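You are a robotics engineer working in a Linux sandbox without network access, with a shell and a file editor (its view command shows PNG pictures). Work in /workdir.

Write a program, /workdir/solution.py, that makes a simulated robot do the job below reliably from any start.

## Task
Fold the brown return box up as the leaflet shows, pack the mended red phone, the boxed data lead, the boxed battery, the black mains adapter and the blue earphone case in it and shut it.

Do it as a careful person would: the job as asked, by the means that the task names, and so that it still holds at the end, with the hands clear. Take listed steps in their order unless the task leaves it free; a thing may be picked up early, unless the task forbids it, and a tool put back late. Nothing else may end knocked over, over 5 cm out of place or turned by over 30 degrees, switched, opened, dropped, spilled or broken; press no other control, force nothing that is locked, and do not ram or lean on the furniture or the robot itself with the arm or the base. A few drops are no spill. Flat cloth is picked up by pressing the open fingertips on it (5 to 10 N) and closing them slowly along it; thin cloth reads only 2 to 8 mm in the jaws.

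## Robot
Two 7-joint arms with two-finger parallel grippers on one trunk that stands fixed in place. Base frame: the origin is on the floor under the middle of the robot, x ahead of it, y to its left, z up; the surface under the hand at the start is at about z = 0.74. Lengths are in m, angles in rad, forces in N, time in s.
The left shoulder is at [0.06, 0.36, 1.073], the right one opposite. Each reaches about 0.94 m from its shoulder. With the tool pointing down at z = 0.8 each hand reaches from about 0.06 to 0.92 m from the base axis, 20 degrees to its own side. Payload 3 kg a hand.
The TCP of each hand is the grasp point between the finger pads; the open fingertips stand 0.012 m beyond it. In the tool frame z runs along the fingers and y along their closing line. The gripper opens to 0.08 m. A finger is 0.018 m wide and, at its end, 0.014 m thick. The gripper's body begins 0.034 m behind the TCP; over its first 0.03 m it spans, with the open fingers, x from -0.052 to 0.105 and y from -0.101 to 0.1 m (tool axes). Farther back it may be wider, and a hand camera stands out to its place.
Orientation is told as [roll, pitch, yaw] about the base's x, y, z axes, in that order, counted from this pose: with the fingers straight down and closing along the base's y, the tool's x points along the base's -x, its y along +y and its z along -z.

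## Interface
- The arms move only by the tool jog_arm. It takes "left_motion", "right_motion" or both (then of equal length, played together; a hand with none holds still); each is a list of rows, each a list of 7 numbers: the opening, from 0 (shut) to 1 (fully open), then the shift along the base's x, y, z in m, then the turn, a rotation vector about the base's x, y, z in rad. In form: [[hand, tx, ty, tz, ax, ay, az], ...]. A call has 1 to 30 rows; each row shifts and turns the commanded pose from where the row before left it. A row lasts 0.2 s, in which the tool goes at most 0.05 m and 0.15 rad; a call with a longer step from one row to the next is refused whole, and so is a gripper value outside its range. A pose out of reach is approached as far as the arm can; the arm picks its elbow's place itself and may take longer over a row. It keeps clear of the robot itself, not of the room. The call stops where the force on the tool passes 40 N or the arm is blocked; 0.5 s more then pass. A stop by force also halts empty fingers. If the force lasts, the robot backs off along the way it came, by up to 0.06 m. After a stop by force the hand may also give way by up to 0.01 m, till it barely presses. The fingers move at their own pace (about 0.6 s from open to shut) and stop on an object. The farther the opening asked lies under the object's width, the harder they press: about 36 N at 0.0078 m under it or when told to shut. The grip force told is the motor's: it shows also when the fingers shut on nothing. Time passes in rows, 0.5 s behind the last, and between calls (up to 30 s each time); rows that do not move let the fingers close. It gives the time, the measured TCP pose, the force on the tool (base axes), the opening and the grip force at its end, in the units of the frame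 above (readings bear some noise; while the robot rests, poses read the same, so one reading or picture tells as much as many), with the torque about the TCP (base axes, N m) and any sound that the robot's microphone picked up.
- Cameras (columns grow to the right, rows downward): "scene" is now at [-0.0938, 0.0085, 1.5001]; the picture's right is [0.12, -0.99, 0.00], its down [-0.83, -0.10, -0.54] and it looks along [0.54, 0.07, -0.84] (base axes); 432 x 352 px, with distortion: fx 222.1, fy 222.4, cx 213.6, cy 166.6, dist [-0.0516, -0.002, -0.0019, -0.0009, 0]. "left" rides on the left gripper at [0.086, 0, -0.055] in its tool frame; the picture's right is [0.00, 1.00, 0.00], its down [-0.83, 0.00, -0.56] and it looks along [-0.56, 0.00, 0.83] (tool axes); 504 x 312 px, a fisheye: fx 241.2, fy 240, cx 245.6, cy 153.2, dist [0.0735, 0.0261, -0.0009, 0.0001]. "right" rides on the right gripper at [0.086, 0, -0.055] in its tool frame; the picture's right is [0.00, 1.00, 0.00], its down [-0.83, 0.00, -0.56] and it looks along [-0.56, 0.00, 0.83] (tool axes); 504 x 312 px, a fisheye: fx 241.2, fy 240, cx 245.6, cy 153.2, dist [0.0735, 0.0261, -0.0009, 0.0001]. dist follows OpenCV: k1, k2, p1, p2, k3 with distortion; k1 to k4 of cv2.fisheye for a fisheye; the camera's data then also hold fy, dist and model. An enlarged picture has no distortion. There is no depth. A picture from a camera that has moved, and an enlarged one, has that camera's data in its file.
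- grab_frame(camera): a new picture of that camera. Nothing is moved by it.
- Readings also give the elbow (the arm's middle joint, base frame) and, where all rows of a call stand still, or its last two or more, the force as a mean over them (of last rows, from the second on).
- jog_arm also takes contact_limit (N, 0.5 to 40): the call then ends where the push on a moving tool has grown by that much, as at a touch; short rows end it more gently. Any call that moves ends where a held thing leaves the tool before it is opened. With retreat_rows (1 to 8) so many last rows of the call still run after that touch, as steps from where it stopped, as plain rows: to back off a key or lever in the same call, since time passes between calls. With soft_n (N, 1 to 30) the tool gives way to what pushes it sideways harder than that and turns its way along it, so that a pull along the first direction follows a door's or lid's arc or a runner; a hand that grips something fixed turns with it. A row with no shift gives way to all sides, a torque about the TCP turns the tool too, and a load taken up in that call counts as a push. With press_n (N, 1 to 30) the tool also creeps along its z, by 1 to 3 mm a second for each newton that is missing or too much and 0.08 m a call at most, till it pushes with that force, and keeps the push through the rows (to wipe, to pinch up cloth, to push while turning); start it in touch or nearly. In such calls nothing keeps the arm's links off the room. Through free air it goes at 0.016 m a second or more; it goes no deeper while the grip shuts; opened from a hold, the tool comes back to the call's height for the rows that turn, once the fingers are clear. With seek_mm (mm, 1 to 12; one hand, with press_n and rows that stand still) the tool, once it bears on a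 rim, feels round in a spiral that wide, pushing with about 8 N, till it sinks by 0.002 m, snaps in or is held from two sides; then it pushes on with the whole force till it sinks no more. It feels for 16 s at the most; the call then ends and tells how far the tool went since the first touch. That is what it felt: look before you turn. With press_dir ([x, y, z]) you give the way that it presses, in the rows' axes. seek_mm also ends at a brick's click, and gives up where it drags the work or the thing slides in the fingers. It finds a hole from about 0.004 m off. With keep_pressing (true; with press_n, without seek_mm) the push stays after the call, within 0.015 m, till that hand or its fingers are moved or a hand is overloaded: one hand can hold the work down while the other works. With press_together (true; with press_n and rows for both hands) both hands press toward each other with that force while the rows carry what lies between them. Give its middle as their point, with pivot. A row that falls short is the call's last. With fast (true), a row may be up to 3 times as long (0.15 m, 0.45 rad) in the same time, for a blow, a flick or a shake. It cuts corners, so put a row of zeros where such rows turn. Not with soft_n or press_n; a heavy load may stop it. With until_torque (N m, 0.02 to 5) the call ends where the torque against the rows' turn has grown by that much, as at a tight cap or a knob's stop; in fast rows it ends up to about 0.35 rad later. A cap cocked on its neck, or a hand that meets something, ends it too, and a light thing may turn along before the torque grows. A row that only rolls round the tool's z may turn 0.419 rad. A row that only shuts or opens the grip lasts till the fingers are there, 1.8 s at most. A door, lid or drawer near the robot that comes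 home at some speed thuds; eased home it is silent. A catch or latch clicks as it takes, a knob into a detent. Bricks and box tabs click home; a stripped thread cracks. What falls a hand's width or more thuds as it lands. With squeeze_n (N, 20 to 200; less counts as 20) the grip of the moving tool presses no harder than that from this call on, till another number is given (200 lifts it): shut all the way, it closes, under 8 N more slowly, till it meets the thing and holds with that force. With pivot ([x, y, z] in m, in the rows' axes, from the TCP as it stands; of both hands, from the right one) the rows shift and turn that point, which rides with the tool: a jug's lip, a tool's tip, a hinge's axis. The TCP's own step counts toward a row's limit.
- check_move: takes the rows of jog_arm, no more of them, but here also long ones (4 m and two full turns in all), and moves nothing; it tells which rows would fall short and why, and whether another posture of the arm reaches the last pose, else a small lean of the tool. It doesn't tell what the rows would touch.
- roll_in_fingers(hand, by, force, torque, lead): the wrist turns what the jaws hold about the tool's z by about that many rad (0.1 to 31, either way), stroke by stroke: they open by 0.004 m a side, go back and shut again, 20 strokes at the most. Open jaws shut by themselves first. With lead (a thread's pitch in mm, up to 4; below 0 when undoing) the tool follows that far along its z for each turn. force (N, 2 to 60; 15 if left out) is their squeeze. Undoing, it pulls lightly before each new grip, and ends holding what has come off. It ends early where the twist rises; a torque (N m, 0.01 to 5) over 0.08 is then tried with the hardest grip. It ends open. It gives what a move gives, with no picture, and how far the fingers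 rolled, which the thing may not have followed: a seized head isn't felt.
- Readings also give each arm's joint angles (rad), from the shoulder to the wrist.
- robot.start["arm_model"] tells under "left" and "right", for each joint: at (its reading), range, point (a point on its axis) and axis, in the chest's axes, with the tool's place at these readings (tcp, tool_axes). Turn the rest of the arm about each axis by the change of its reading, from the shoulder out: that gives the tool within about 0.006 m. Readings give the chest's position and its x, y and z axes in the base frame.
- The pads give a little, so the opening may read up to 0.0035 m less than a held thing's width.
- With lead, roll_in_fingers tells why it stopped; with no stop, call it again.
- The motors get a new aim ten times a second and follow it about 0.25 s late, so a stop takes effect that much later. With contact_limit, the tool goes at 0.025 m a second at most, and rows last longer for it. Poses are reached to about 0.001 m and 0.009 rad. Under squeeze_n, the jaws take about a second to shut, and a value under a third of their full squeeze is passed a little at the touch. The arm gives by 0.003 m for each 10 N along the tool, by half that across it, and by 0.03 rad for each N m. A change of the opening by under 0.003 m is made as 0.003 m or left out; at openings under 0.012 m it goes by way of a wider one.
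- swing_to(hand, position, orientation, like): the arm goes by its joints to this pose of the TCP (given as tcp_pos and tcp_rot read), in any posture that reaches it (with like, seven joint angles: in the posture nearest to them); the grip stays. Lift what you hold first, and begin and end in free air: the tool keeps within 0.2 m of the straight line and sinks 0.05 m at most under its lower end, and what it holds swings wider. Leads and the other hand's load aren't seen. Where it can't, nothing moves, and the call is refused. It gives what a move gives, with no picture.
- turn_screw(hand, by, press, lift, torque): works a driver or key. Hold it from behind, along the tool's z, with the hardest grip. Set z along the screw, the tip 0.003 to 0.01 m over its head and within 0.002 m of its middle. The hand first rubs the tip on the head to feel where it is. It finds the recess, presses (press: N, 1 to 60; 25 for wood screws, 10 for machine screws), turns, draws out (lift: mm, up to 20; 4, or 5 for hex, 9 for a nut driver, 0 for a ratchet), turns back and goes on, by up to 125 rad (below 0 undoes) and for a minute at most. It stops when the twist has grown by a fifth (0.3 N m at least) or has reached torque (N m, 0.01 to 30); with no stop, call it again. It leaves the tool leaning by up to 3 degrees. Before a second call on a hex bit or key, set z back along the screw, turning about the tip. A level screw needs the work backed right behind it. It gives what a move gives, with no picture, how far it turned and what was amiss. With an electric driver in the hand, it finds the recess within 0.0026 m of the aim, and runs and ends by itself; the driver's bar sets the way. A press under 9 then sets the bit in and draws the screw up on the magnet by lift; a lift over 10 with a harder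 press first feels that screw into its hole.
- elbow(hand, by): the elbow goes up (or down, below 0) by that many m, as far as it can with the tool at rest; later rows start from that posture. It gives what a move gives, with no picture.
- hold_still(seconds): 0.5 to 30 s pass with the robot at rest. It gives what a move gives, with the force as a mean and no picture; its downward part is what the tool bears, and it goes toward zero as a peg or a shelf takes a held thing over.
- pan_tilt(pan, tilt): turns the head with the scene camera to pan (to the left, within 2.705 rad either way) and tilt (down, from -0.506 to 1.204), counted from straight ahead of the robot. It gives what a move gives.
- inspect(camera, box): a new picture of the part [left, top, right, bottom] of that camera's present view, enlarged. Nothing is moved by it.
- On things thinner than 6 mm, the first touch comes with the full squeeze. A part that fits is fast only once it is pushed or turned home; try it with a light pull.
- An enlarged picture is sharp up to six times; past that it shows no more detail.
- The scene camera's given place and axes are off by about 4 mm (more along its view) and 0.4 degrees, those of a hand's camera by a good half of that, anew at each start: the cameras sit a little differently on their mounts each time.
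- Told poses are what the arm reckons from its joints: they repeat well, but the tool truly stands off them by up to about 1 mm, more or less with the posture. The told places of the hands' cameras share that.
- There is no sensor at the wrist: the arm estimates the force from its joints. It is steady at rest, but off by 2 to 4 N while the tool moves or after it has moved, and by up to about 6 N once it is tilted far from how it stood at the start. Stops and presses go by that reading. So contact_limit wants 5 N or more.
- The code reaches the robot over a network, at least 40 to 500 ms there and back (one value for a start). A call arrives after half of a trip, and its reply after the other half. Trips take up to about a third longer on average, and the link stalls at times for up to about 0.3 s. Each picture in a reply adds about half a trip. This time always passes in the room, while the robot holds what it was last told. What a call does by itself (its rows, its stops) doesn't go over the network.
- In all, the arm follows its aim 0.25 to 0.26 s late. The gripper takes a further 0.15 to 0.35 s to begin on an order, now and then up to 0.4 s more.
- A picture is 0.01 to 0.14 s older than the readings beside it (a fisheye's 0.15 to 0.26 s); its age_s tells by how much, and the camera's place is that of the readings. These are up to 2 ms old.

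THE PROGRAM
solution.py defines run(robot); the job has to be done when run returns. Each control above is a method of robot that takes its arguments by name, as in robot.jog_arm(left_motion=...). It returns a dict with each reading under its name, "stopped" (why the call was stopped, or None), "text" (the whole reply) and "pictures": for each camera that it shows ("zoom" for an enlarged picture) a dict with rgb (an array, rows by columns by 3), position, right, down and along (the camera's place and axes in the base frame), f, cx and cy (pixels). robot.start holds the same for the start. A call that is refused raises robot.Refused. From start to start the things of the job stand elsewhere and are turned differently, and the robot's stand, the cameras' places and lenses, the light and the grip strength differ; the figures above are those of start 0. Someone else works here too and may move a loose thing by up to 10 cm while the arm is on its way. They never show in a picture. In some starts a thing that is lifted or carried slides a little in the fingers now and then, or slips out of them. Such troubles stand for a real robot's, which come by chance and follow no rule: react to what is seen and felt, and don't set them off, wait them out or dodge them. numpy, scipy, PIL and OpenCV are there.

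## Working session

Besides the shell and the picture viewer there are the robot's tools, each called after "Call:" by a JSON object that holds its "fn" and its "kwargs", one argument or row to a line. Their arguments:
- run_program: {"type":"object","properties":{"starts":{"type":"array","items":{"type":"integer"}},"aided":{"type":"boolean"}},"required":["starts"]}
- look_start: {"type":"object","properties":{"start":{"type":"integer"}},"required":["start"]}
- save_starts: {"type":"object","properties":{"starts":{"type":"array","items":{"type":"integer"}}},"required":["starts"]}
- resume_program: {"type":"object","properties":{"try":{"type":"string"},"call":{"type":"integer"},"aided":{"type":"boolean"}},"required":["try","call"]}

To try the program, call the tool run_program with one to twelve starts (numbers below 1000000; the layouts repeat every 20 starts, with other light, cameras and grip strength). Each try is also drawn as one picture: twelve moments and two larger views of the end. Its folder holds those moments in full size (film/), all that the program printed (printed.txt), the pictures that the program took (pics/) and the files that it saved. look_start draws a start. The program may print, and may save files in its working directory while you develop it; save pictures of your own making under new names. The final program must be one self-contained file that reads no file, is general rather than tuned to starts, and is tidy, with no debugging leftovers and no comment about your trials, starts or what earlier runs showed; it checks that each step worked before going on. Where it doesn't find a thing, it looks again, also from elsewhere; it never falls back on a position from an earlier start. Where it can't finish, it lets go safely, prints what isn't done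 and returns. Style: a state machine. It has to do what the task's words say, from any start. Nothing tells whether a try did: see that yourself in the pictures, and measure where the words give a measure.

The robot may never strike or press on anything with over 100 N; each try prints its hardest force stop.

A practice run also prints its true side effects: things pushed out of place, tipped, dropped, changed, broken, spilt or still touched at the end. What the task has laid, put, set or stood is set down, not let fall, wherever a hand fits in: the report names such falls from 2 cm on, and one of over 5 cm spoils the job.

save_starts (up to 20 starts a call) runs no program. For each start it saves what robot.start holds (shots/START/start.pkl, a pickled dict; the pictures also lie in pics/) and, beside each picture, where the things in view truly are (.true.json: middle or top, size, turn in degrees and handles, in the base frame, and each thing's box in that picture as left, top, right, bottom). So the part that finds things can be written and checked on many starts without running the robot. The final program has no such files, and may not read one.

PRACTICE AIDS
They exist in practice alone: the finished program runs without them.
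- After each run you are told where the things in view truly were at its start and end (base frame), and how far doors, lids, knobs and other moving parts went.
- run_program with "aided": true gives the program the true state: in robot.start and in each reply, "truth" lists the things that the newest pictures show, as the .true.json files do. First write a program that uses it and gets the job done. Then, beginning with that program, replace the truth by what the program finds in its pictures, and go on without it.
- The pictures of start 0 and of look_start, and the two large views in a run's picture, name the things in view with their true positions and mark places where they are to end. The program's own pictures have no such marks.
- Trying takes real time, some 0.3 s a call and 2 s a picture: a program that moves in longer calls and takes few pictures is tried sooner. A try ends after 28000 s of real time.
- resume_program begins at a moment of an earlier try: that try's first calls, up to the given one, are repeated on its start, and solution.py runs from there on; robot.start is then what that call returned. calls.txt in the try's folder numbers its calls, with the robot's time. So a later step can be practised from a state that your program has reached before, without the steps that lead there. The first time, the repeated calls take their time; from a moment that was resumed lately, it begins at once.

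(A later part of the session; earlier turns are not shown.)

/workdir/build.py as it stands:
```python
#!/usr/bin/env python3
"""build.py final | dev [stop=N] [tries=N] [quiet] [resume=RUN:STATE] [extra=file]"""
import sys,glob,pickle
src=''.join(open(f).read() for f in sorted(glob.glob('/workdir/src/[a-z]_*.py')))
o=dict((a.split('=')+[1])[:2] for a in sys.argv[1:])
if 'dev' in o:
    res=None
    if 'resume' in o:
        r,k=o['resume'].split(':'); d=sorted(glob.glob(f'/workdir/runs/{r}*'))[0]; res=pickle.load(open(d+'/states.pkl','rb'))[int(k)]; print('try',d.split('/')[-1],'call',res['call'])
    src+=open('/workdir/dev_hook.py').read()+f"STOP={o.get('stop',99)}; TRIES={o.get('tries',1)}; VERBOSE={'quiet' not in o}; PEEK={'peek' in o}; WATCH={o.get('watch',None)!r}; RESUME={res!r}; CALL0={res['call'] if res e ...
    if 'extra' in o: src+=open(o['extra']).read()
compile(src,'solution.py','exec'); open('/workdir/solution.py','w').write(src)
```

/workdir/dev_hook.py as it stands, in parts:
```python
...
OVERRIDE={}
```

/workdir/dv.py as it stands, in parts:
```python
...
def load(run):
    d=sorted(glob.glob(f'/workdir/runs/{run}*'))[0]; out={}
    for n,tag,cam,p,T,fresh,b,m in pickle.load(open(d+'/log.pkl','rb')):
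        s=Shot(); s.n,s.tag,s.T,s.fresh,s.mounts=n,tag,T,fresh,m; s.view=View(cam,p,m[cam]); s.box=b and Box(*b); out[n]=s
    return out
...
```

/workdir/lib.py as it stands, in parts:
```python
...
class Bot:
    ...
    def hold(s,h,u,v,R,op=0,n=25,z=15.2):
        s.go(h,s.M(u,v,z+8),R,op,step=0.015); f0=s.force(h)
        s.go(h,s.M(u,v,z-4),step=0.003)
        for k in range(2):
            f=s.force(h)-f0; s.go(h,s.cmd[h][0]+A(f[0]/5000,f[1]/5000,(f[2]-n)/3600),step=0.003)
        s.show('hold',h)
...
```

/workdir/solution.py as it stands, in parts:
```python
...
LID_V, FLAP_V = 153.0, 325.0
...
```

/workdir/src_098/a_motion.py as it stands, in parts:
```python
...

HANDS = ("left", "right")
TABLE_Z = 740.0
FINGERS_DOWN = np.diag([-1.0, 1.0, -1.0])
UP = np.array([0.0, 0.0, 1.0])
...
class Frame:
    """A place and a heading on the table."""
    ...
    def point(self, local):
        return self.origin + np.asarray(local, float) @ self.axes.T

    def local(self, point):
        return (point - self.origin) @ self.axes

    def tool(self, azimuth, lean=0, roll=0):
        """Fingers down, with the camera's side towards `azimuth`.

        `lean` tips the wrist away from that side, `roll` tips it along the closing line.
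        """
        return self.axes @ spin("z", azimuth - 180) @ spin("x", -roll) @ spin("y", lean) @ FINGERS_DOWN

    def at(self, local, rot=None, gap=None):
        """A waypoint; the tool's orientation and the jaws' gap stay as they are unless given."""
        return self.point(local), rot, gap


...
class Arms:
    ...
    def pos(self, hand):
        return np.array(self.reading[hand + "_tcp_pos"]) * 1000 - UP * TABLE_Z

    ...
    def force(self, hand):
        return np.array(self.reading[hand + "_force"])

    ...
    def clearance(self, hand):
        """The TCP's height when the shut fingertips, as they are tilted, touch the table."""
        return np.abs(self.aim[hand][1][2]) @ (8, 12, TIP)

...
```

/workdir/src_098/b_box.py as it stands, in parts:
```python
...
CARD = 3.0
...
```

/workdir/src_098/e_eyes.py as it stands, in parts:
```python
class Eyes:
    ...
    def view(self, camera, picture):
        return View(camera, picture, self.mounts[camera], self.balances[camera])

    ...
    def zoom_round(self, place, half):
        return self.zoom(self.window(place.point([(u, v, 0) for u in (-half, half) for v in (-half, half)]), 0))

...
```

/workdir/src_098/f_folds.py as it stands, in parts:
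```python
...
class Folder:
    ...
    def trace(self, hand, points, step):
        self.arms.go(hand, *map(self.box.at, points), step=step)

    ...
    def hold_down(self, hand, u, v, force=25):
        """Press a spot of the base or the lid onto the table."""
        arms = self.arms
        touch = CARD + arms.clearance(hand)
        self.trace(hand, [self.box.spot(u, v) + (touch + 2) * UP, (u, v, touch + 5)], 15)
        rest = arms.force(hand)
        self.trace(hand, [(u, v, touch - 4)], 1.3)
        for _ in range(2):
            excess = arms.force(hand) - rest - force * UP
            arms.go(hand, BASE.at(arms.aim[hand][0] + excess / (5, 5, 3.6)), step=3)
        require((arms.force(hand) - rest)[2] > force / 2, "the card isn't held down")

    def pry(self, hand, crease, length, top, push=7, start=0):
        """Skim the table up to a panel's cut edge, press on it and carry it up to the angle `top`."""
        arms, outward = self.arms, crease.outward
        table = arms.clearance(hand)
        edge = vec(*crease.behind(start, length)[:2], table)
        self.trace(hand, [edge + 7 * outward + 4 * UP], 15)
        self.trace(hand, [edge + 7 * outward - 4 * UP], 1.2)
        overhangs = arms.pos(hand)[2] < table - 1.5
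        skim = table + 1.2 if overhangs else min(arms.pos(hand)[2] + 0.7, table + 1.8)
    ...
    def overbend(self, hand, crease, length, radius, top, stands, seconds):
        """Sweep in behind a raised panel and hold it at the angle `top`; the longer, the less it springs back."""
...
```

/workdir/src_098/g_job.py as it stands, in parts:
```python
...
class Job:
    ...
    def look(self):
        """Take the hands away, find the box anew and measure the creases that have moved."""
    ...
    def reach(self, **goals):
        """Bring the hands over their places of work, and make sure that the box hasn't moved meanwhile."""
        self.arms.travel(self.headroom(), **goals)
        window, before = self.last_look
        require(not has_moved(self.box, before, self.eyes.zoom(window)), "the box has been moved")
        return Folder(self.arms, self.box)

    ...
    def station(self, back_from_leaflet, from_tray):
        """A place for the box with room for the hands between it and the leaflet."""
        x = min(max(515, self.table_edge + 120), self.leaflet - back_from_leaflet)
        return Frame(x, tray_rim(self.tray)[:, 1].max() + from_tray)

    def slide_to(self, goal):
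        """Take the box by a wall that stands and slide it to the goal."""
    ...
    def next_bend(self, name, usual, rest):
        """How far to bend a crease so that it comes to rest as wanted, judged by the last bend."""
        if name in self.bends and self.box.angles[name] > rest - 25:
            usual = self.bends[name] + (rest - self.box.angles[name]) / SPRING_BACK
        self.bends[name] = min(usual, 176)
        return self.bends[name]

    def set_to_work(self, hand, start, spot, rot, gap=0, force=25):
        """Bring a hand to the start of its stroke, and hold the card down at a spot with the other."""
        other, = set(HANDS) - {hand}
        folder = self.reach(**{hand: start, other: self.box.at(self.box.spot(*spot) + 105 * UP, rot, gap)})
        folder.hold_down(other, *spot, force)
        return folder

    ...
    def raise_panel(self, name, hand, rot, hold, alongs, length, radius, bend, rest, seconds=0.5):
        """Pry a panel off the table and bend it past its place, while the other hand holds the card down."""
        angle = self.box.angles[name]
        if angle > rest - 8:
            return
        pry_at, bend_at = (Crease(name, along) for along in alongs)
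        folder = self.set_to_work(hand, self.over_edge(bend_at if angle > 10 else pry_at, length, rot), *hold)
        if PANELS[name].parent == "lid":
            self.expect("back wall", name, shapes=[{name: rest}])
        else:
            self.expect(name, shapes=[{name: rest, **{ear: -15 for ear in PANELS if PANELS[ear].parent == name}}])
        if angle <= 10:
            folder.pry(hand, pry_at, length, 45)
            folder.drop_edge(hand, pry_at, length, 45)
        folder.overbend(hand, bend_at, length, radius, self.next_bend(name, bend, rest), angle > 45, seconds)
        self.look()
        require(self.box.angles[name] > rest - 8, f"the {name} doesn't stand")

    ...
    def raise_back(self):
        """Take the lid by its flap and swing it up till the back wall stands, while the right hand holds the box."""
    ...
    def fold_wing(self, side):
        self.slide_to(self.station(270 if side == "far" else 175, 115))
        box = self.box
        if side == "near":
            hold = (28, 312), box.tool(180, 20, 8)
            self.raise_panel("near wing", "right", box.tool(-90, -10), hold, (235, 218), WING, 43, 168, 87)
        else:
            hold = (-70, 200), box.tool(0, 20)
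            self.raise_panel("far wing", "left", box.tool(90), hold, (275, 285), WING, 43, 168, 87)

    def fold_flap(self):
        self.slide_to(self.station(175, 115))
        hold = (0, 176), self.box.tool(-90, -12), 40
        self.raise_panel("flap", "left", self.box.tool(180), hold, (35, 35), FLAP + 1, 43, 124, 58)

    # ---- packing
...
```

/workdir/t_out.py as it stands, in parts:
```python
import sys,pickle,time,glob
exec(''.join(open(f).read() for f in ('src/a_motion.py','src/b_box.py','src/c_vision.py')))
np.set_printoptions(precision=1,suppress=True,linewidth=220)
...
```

```bash
cd /workdir && python3 - <<'E'
p='src/f_folds.py'; s=open(p).read()
s=s.replace('''        touch = CARD + arms.clearance(hand)
        self.trace(hand, [self.box.spot(u, v) + (touch + 2) * UP, (u, v, touch + 5)], 15)
        rest = arms.force(hand)
''','''        touch, rest = CARD + arms.clearance(hand), arms.force(hand)
        self.trace(hand, [self.box.spot(u, v) + (touch + 2) * UP, (u, v, touch + 5)], 15)
''')
open(p,'w').write(s)
E
cat > x3.py <<'E'
def probe(job,robot):
    job.look(); job.slide_to(job.station(270,115)); arms=job.arms
    for spot in ((-70,200),(-70,218),(-80,235)):
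        box=job.box
        f=job.reach(right=box.at(box.spot(*spot)+105*UP,box.tool(0,20),0)); f.hold_down('right',*spot)
        job.eyes.zoom_round(Frame(*box.point((0,100,0))[:2]),200); t=SPY.fresh.get('brown return box')
        print(spot,box.local(arms.pos('right')),arms.force('right'),t and (t['centre'],t['tilt']),{''.join(w[0] for w in k[17:].split()):t['now'] for k,t in SPY.fresh.items() if 'now' in t})
        job.look()
OVERRIDE[9]=probe
E
./build.py dev tries=1 stop=10 resume=099_start3:9 extra=x3.py
```

```text
try 099_start3 call 322
```

Call:
{"fn": "resume_program", "kwargs": {
  "try": "099_start3",
  "call": 322,
  "aided": true
}}

```text
start 3: the program ran to its end; ended at 764 s after 45 calls; force stops 0; side effects: none; picture: runs/100_start3/film.png
truly, at the start (base frame, m): brown return box middle [0.499, 0.213, 0.741], turned -8.0 degrees; mended red phone middle [0.406, -0.09, 0.752], turned -89.0 degrees; brown return box inside top [0.499, 0.215, 0.743], turned -8.0 degrees; boxed data lead middle [0.481, -0.071, 0.752], turned -89.0 degrees; boxed battery middle [0.555, -0.108, 0.752], turned -89.0 degrees; black mains adapter middle [0.626, -0.063, 0.754], turned -89.0 degrees; blue earphone case middle [0.677, -0.124, 0.753], turned -89.0 degrees; grey goods tray middle [0.538, -0.088, 0.744], turned -89.0 degrees; white charging lead middle [0.667, -0.21, 0.742]; brown return box back wall middle [0.516, 0.334, 0.741], turned to -0.0 degrees (shut 90.0, open 0.0); brown return box right side middle [0.639, 0.193, 0.741], turned to 0.0 degrees (shut 90.0, open 0.0); brown return box front wall middle [0.481, 0.092, 0.741], turned to -0.0 degrees (shut 90.0, open 0.0); brown return box right back ear middle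 [0.656, 0.31, 0.741], turned to 0.0 degrees (shut 90.0, open 0.0); brown return box left side middle [0.358, 0.234, 0.741], turned to -0.0 degrees (shut 90.0, open 0.0); brown return box wall top middle [0.476, 0.059, 0.741], turned to -0.0 degrees (shut 90.0, open 0.0); black charging lead middle [0.667, -0.334, 0.742]
truly, at the end (base frame, m): brown return box middle [0.477, 0.097, 0.741], turned -1.0 degrees; mended red phone middle [0.406, -0.09, 0.752], turned -89.0 degrees; brown return box inside top [0.477, 0.098, 0.743], turned -1.0 degrees; boxed data lead middle [0.481, -0.071, 0.752], turned -89.0 degrees; boxed battery middle [0.555, -0.108, 0.752], turned -89.0 degrees; black mains adapter middle [0.626, -0.063, 0.754], turned -89.0 degrees; blue earphone case middle [0.677, -0.124, 0.753], turned -89.0 degrees; brown return box lid flap middle [0.482, 0.418, 0.853], turned to 32.6 degrees (shut 90.0, open 0.0); brown return box left lid wing middle [0.35, 0.331, 0.797], turned to 0.1 degrees (shut 90.0, open 0.0); brown return box lid middle [0.481, 0.325, 0.796], turned to 6.7 degrees (shut 90.0, open 0.0); white charging lead middle [0.667, -0.458, 0.742]; black charging lead middle [0.667, -0.334, 0.742]; brown return box right lid wing middle [0.612, 0.326, 0.797], turned to 0.2 degrees (shut 90.0, open 0.0); white charging lead middle [0.667, -0.21, 0.742]; small flat plug middle [0.766, -0.432, 0.744], turned -90.0 degrees; wide plug middle [0.767, -0.484, 0.744], turned -90.0 degrees
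truly, parts that move: brown return box back wall turns from 90 (shut) to 0 (open) degrees: -0 at the start, -0.8 to 27.4 on the way, 19.2 at the end; brown return box right side turns from 90 (shut) to 0 (open) degrees: 0 at the start, 0 to 147.3 on the way, 89.5 at the end; brown return box front wall turns from 90 (shut) to 0 (open) degrees: -0 at the start, -0 to 90.4 on the way, 89.6 at the end; brown return box right back ear turns from 90 (shut) to 0 (open) degrees: 0 at the start, -29.3 to 171.8 on the way, 94.1 at the end; brown return box left side turns from 90 (shut) to 0 (open) degrees: -0 at the start, -0 to 147 on the way, 91.3 at the end; brown return box wall top turns from 90 (shut) to 0 (open) degrees: -0 at the start, -1.4 to 95.4 on the way, 79.7 at the end; brown return box left lid wing turns from 90 (shut) to 0 (open) degrees: 0 at the start, 0 to 0.1 on the way, 0.1 at the end; brown return box lid flap turns from 90 (shut) to 0 (open) degrees: 0 at the start, 0 to 70.3 on the way, 32.6 at the end
9 fold the far wing @322
  look@326 (514,91,0.4) err -0.7 -0.5 0.4 q=0.96 l=10/10
  look@337 (478,94,-0.2) err -1.1 -0.9 -0.2 q=0.98 l=10/10
(-70, 200) [-69.6 205.3  23. ] [ 1.6  8.  22.5] ([0.479, 0.105, 0.783], 27) {'llw': 0.0, 'l': 4.0, 'lbe': 88.9, 'bw': 27.4, 'lf': 33.5, 'rbe': 94.1, 'ls': 91.3, 'rlw': 0.2, 'rs': 89.5}
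  look@347 (478,94,-0.2) err -1.1 -1.2 -0.2 q=0.97 l=10/8
(-70, 218) [-70.8 218.5  17.8] [-0.1 -2.  21.3] ([0.478, 0.103, 0.782], 23) {'llw': 0.1, 'l': 3.8, 'lbe': 89.2, 'bw': 19.6, 'lf': 33.4, 'rbe': 94.1, 'rlw': 0.2, 'ls': 91.3, 'rs': 89.5}
  look@357 (477,95,-0.5) err -1.0 -1.3 -0.5 q=0.95 l=8/7
(-80, 235) [-79.1 234.7  17.6] [-1.6 -6.1 19.7] ([0.478, 0.103, 0.781], 23) {'llw': 0.1, 'l': 3.7, 'lbe': 89.2, 'bw': 19.2, 'lf': 33.2, 'rlw': 0.2, 'rbe': 94.1, 'ls': 91.3, 'rs': 89.5}
  look@367 (476,96,-1.1) err -0.8 -1.0 -0.1 q=0.96 l=7/7
end state 10/19 calls 367 clock 763.2 real 94
```

```bash
cd /workdir && ./py <<'E'
L=load('100')
print([(n) for n in L])
ims=[L[n].view.picture['rgb'] for n in L if L[n].view.camera=='scene']
import glob
ks=[n for n in L]
sel=[k for k in ks if k in (345,355,365)] or ks[-6:]
print(sel)
cv2.imwrite('v/m.png',np.hstack([L[k].view.picture['rgb'] for k in sel[:3]])[...,::-1])
E
```

```text
[325, 326, 329, 337, 340, 345, 347, 350, 355, 357, 360, 365, 367]
[345, 355, 365]
```

View /workdir/v/m.png

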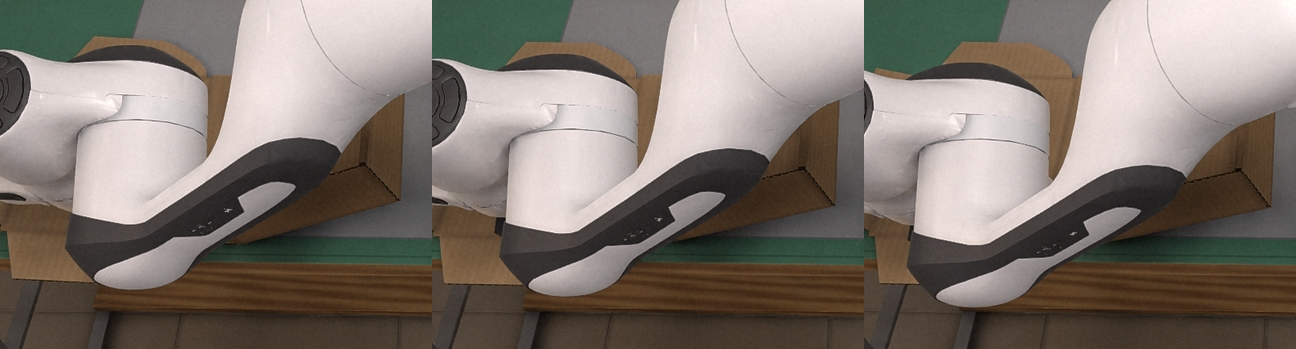

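```bash
cd /workdir && python3 - <<'E'
p='src/g_job.py'; s=open(p).read()
s=s.replace("hold = (-70, 200), box.tool(0, 20)","hold = (-76, 220), box.tool(0, 20)")
s=s.replace('''        folder.overbend(hand, bend_at, length, radius, self.next_bend(name, bend, rest), angle > 45, seconds)
''','''        folder.overbend(hand, bend_at, length, radius, self.next_bend(name, bend, rest), angle > 45, seconds)
        folder.ease_off(OTHER[hand], *hold[0])
''')
s=s.replace('''        other, = set(HANDS) - {hand}
        folder = self.reach(**{hand: start, other: self.box.at(self.box.spot(*spot) + 105 * UP, rot, gap)})
        folder.hold_down(other, *spot, force)
''','''        folder = self.reach(**{hand: start, OTHER[hand]: self.box.at(self.box.spot(*spot) + 105 * UP, rot, gap)})
        folder.hold_down(OTHER[hand], *spot, force)
''')
open(p,'w').write(s)
p='src/a_motion.py'; s=open(p).read()
s=s.replace('HANDS = ("left", "right")\n','HANDS = ("left", "right")\nOTHER = {"left": "right", "right": "left"}\n')
open(p,'w').write(s)
p='src/f_folds.py'; s=open(p).read()
s=s.replace('''    def pry(self, hand''','''    def ease_off(self, hand, u, v):
        """Lift the holding hand slowly: the base, which rears while a raised lid is held flat, settles again."""
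        self.trace(hand, [self.box.spot(u, v) + 25 * UP], 10)

    def pry(self, hand''')
open(p,'w').write(s)
E
./build.py dev tries=2 stop=12 resume=099_start3:9
```

```text
try 099_start3 call 322
```

Call:
{"fn": "resume_program", "kwargs": {
  "try": "099_start3",
  "call": 322,
  "aided": true
}}

```text
start 3: the program ran to its end; ended at 847 s after 95 calls; force stops 0; side effects: none; picture: runs/101_start3/film.png
truly, at the start (base frame, m): brown return box middle [0.499, 0.213, 0.741], turned -8.0 degrees; mended red phone middle [0.406, -0.09, 0.752], turned -89.0 degrees; brown return box inside top [0.499, 0.215, 0.743], turned -8.0 degrees; boxed data lead middle [0.481, -0.071, 0.752], turned -89.0 degrees; boxed battery middle [0.555, -0.108, 0.752], turned -89.0 degrees; black mains adapter middle [0.626, -0.063, 0.754], turned -89.0 degrees; blue earphone case middle [0.677, -0.124, 0.753], turned -89.0 degrees; grey goods tray middle [0.538, -0.088, 0.744], turned -89.0 degrees; white charging lead middle [0.667, -0.21, 0.742]; brown return box back wall middle [0.516, 0.334, 0.741], turned to -0.0 degrees (shut 90.0, open 0.0); brown return box right side middle [0.639, 0.193, 0.741], turned to 0.0 degrees (shut 90.0, open 0.0); brown return box front wall middle [0.481, 0.092, 0.741], turned to -0.0 degrees (shut 90.0, open 0.0); brown return box right back ear middle [0.656, 0.31, 0.741], turned to 0.0 degrees (shut 90.0, open 0.0); brown return box left side middle [0.358, 0.234, 0.741], turned to -0.0 degrees (shut 90.0, open 0.0); brown return box wall top middle [0.476, 0.059, 0.741], turned to -0.0 degrees (shut 90.0, open 0.0); black charging lead middle [0.667, -0.334, 0.742]
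truly, at the end (base frame, m): brown return box middle [0.516, 0.093, 0.741], turned 0.0 degrees; mended red phone middle [0.406, -0.09, 0.752], turned -89.0 degrees; brown return box inside top [0.515, 0.095, 0.743], turned 0.0 degrees; boxed data lead middle [0.481, -0.071, 0.752], turned -89.0 degrees; boxed battery middle [0.555, -0.108, 0.752], turned -89.0 degrees; black mains adapter middle [0.626, -0.063, 0.754], turned -89.0 degrees; blue earphone case middle [0.677, -0.124, 0.753], turned -89.0 degrees; brown return box lid flap middle [0.513, 0.405, 0.85], turned to 66.0 degrees (shut 90.0, open 0.0); brown return box left lid wing middle [0.408, 0.318, 0.815], turned to 91.8 degrees (shut 90.0, open 0.0); brown return box lid middle [0.514, 0.324, 0.792], turned to 4.4 degrees (shut 90.0, open 0.0); white charging lead middle [0.667, -0.458, 0.742]; black charging lead middle [0.667, -0.334, 0.742]; brown return box right lid wing middle [0.62, 0.319, 0.815], turned to 91.7 degrees (shut 90.0, open 0.0); white charging lead middle [0.667, -0.21, 0.742]; small flat plug middle [0.766, -0.432, 0.744], turned -90.0 degrees; wide plug middle [0.767, -0.484, 0.744], turned -90.0 degrees
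truly, parts that move: brown return box back wall turns from 90 (shut) to 0 (open) degrees: -0 at the start, -0 to 22.4 on the way, 17.3 at the end; brown return box right side turns from 90 (shut) to 0 (open) degrees: 0 at the start, 0 to 89.5 on the way, 89.5 at the end; brown return box front wall turns from 90 (shut) to 0 (open) degrees: -0 at the start, -0 to 89.7 on the way, 89.6 at the end; brown return box right back ear turns from 90 (shut) to 0 (open) degrees: 0 at the start, 0 to 94.6 on the way, 94.1 at the end; brown return box left side turns from 90 (shut) to 0 (open) degrees: -0 at the start, -0 to 89.3 on the way, 89.3 at the end; brown return box wall top turns from 90 (shut) to 0 (open) degrees: -0 at the start, -0 to 80.3 on the way, 79.8 at the end; brown return box lid flap turns from 90 (shut) to 0 (open) degrees: 33.8 at the start, 33.1 to 124.4 on the way, 66 at the end; brown return box left lid wing turns from 90 (shut) to 0 (open) degrees: 0 at the start, 0 to 167.2 on the way, 91.8 at the end
  look@326 (514,91,0.4) err -0.8 -0.4 0.4 q=0.95 l=10/10
9 fold the far wing @326
  look@336 (478,92,0.0) err -1.2 -0.8 0.0 q=0.95 l=10/10
  look@364 (478,93,0.4) err -0.5 -0.3 0.4 q=0.93 l=8/7 rw=90/92
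10 fold the near wing @364
  look@374 (515,93,0.4) err -0.4 -1.5 0.4 q=0.96 l=8/7
  look@403 (515,93,0.5) err -1.2 -1.2 0.5 q=0.93 l=7/5 lw=88/92
11 fold the flap @403
  look@417 (515,93,0.4) err -1.4 -0.4 0.4 q=0.92 l=7/4 f=62/66
end state 12/19 calls 417 clock 846.6 real 222
```

```bash
cd /workdir && python3 - <<'E'
p='src/g_job.py'; s=open(p).read()
s=s.replace('''    def fold_flap(self):
        self.slide_to(self.station(175, 115))
''','''    def fold_flap(self):
        if self.box.spot(0, FLAP_V)[2] < 70:      # the lid has sunk too low to be brought over
            self.raise_back()
        self.slide_to(self.station(175, 115))
''')
open(p,'w').write(s)
E
rm -rf src_101 && cp -r src src_101 && ./build.py final && wc solution.py && awk 'length>130' solution.py | wc -l && python3 -m pyflakes solution.py 2>&1 | head; python3 - <<'E'
import re
s=open('/workdir/solution.py').read()
for n in set(re.findall(r'\b[A-Z][A-Z_]{2,}\b',s))|set(re.findall(r'def (\w+)',s)):
    if len(re.findall(r'\b'+n+r'\b',s))<2: print('once:',n)
E
```

```text
 1443  8743 70850 solution.py
3
python3.13: No module named pyflakes
once: INTER_LINEAR
once: BORDER_CONSTANT
once: MORPH_TOPHAT
once: MORPH_ELLIPSE
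once: RIM
```

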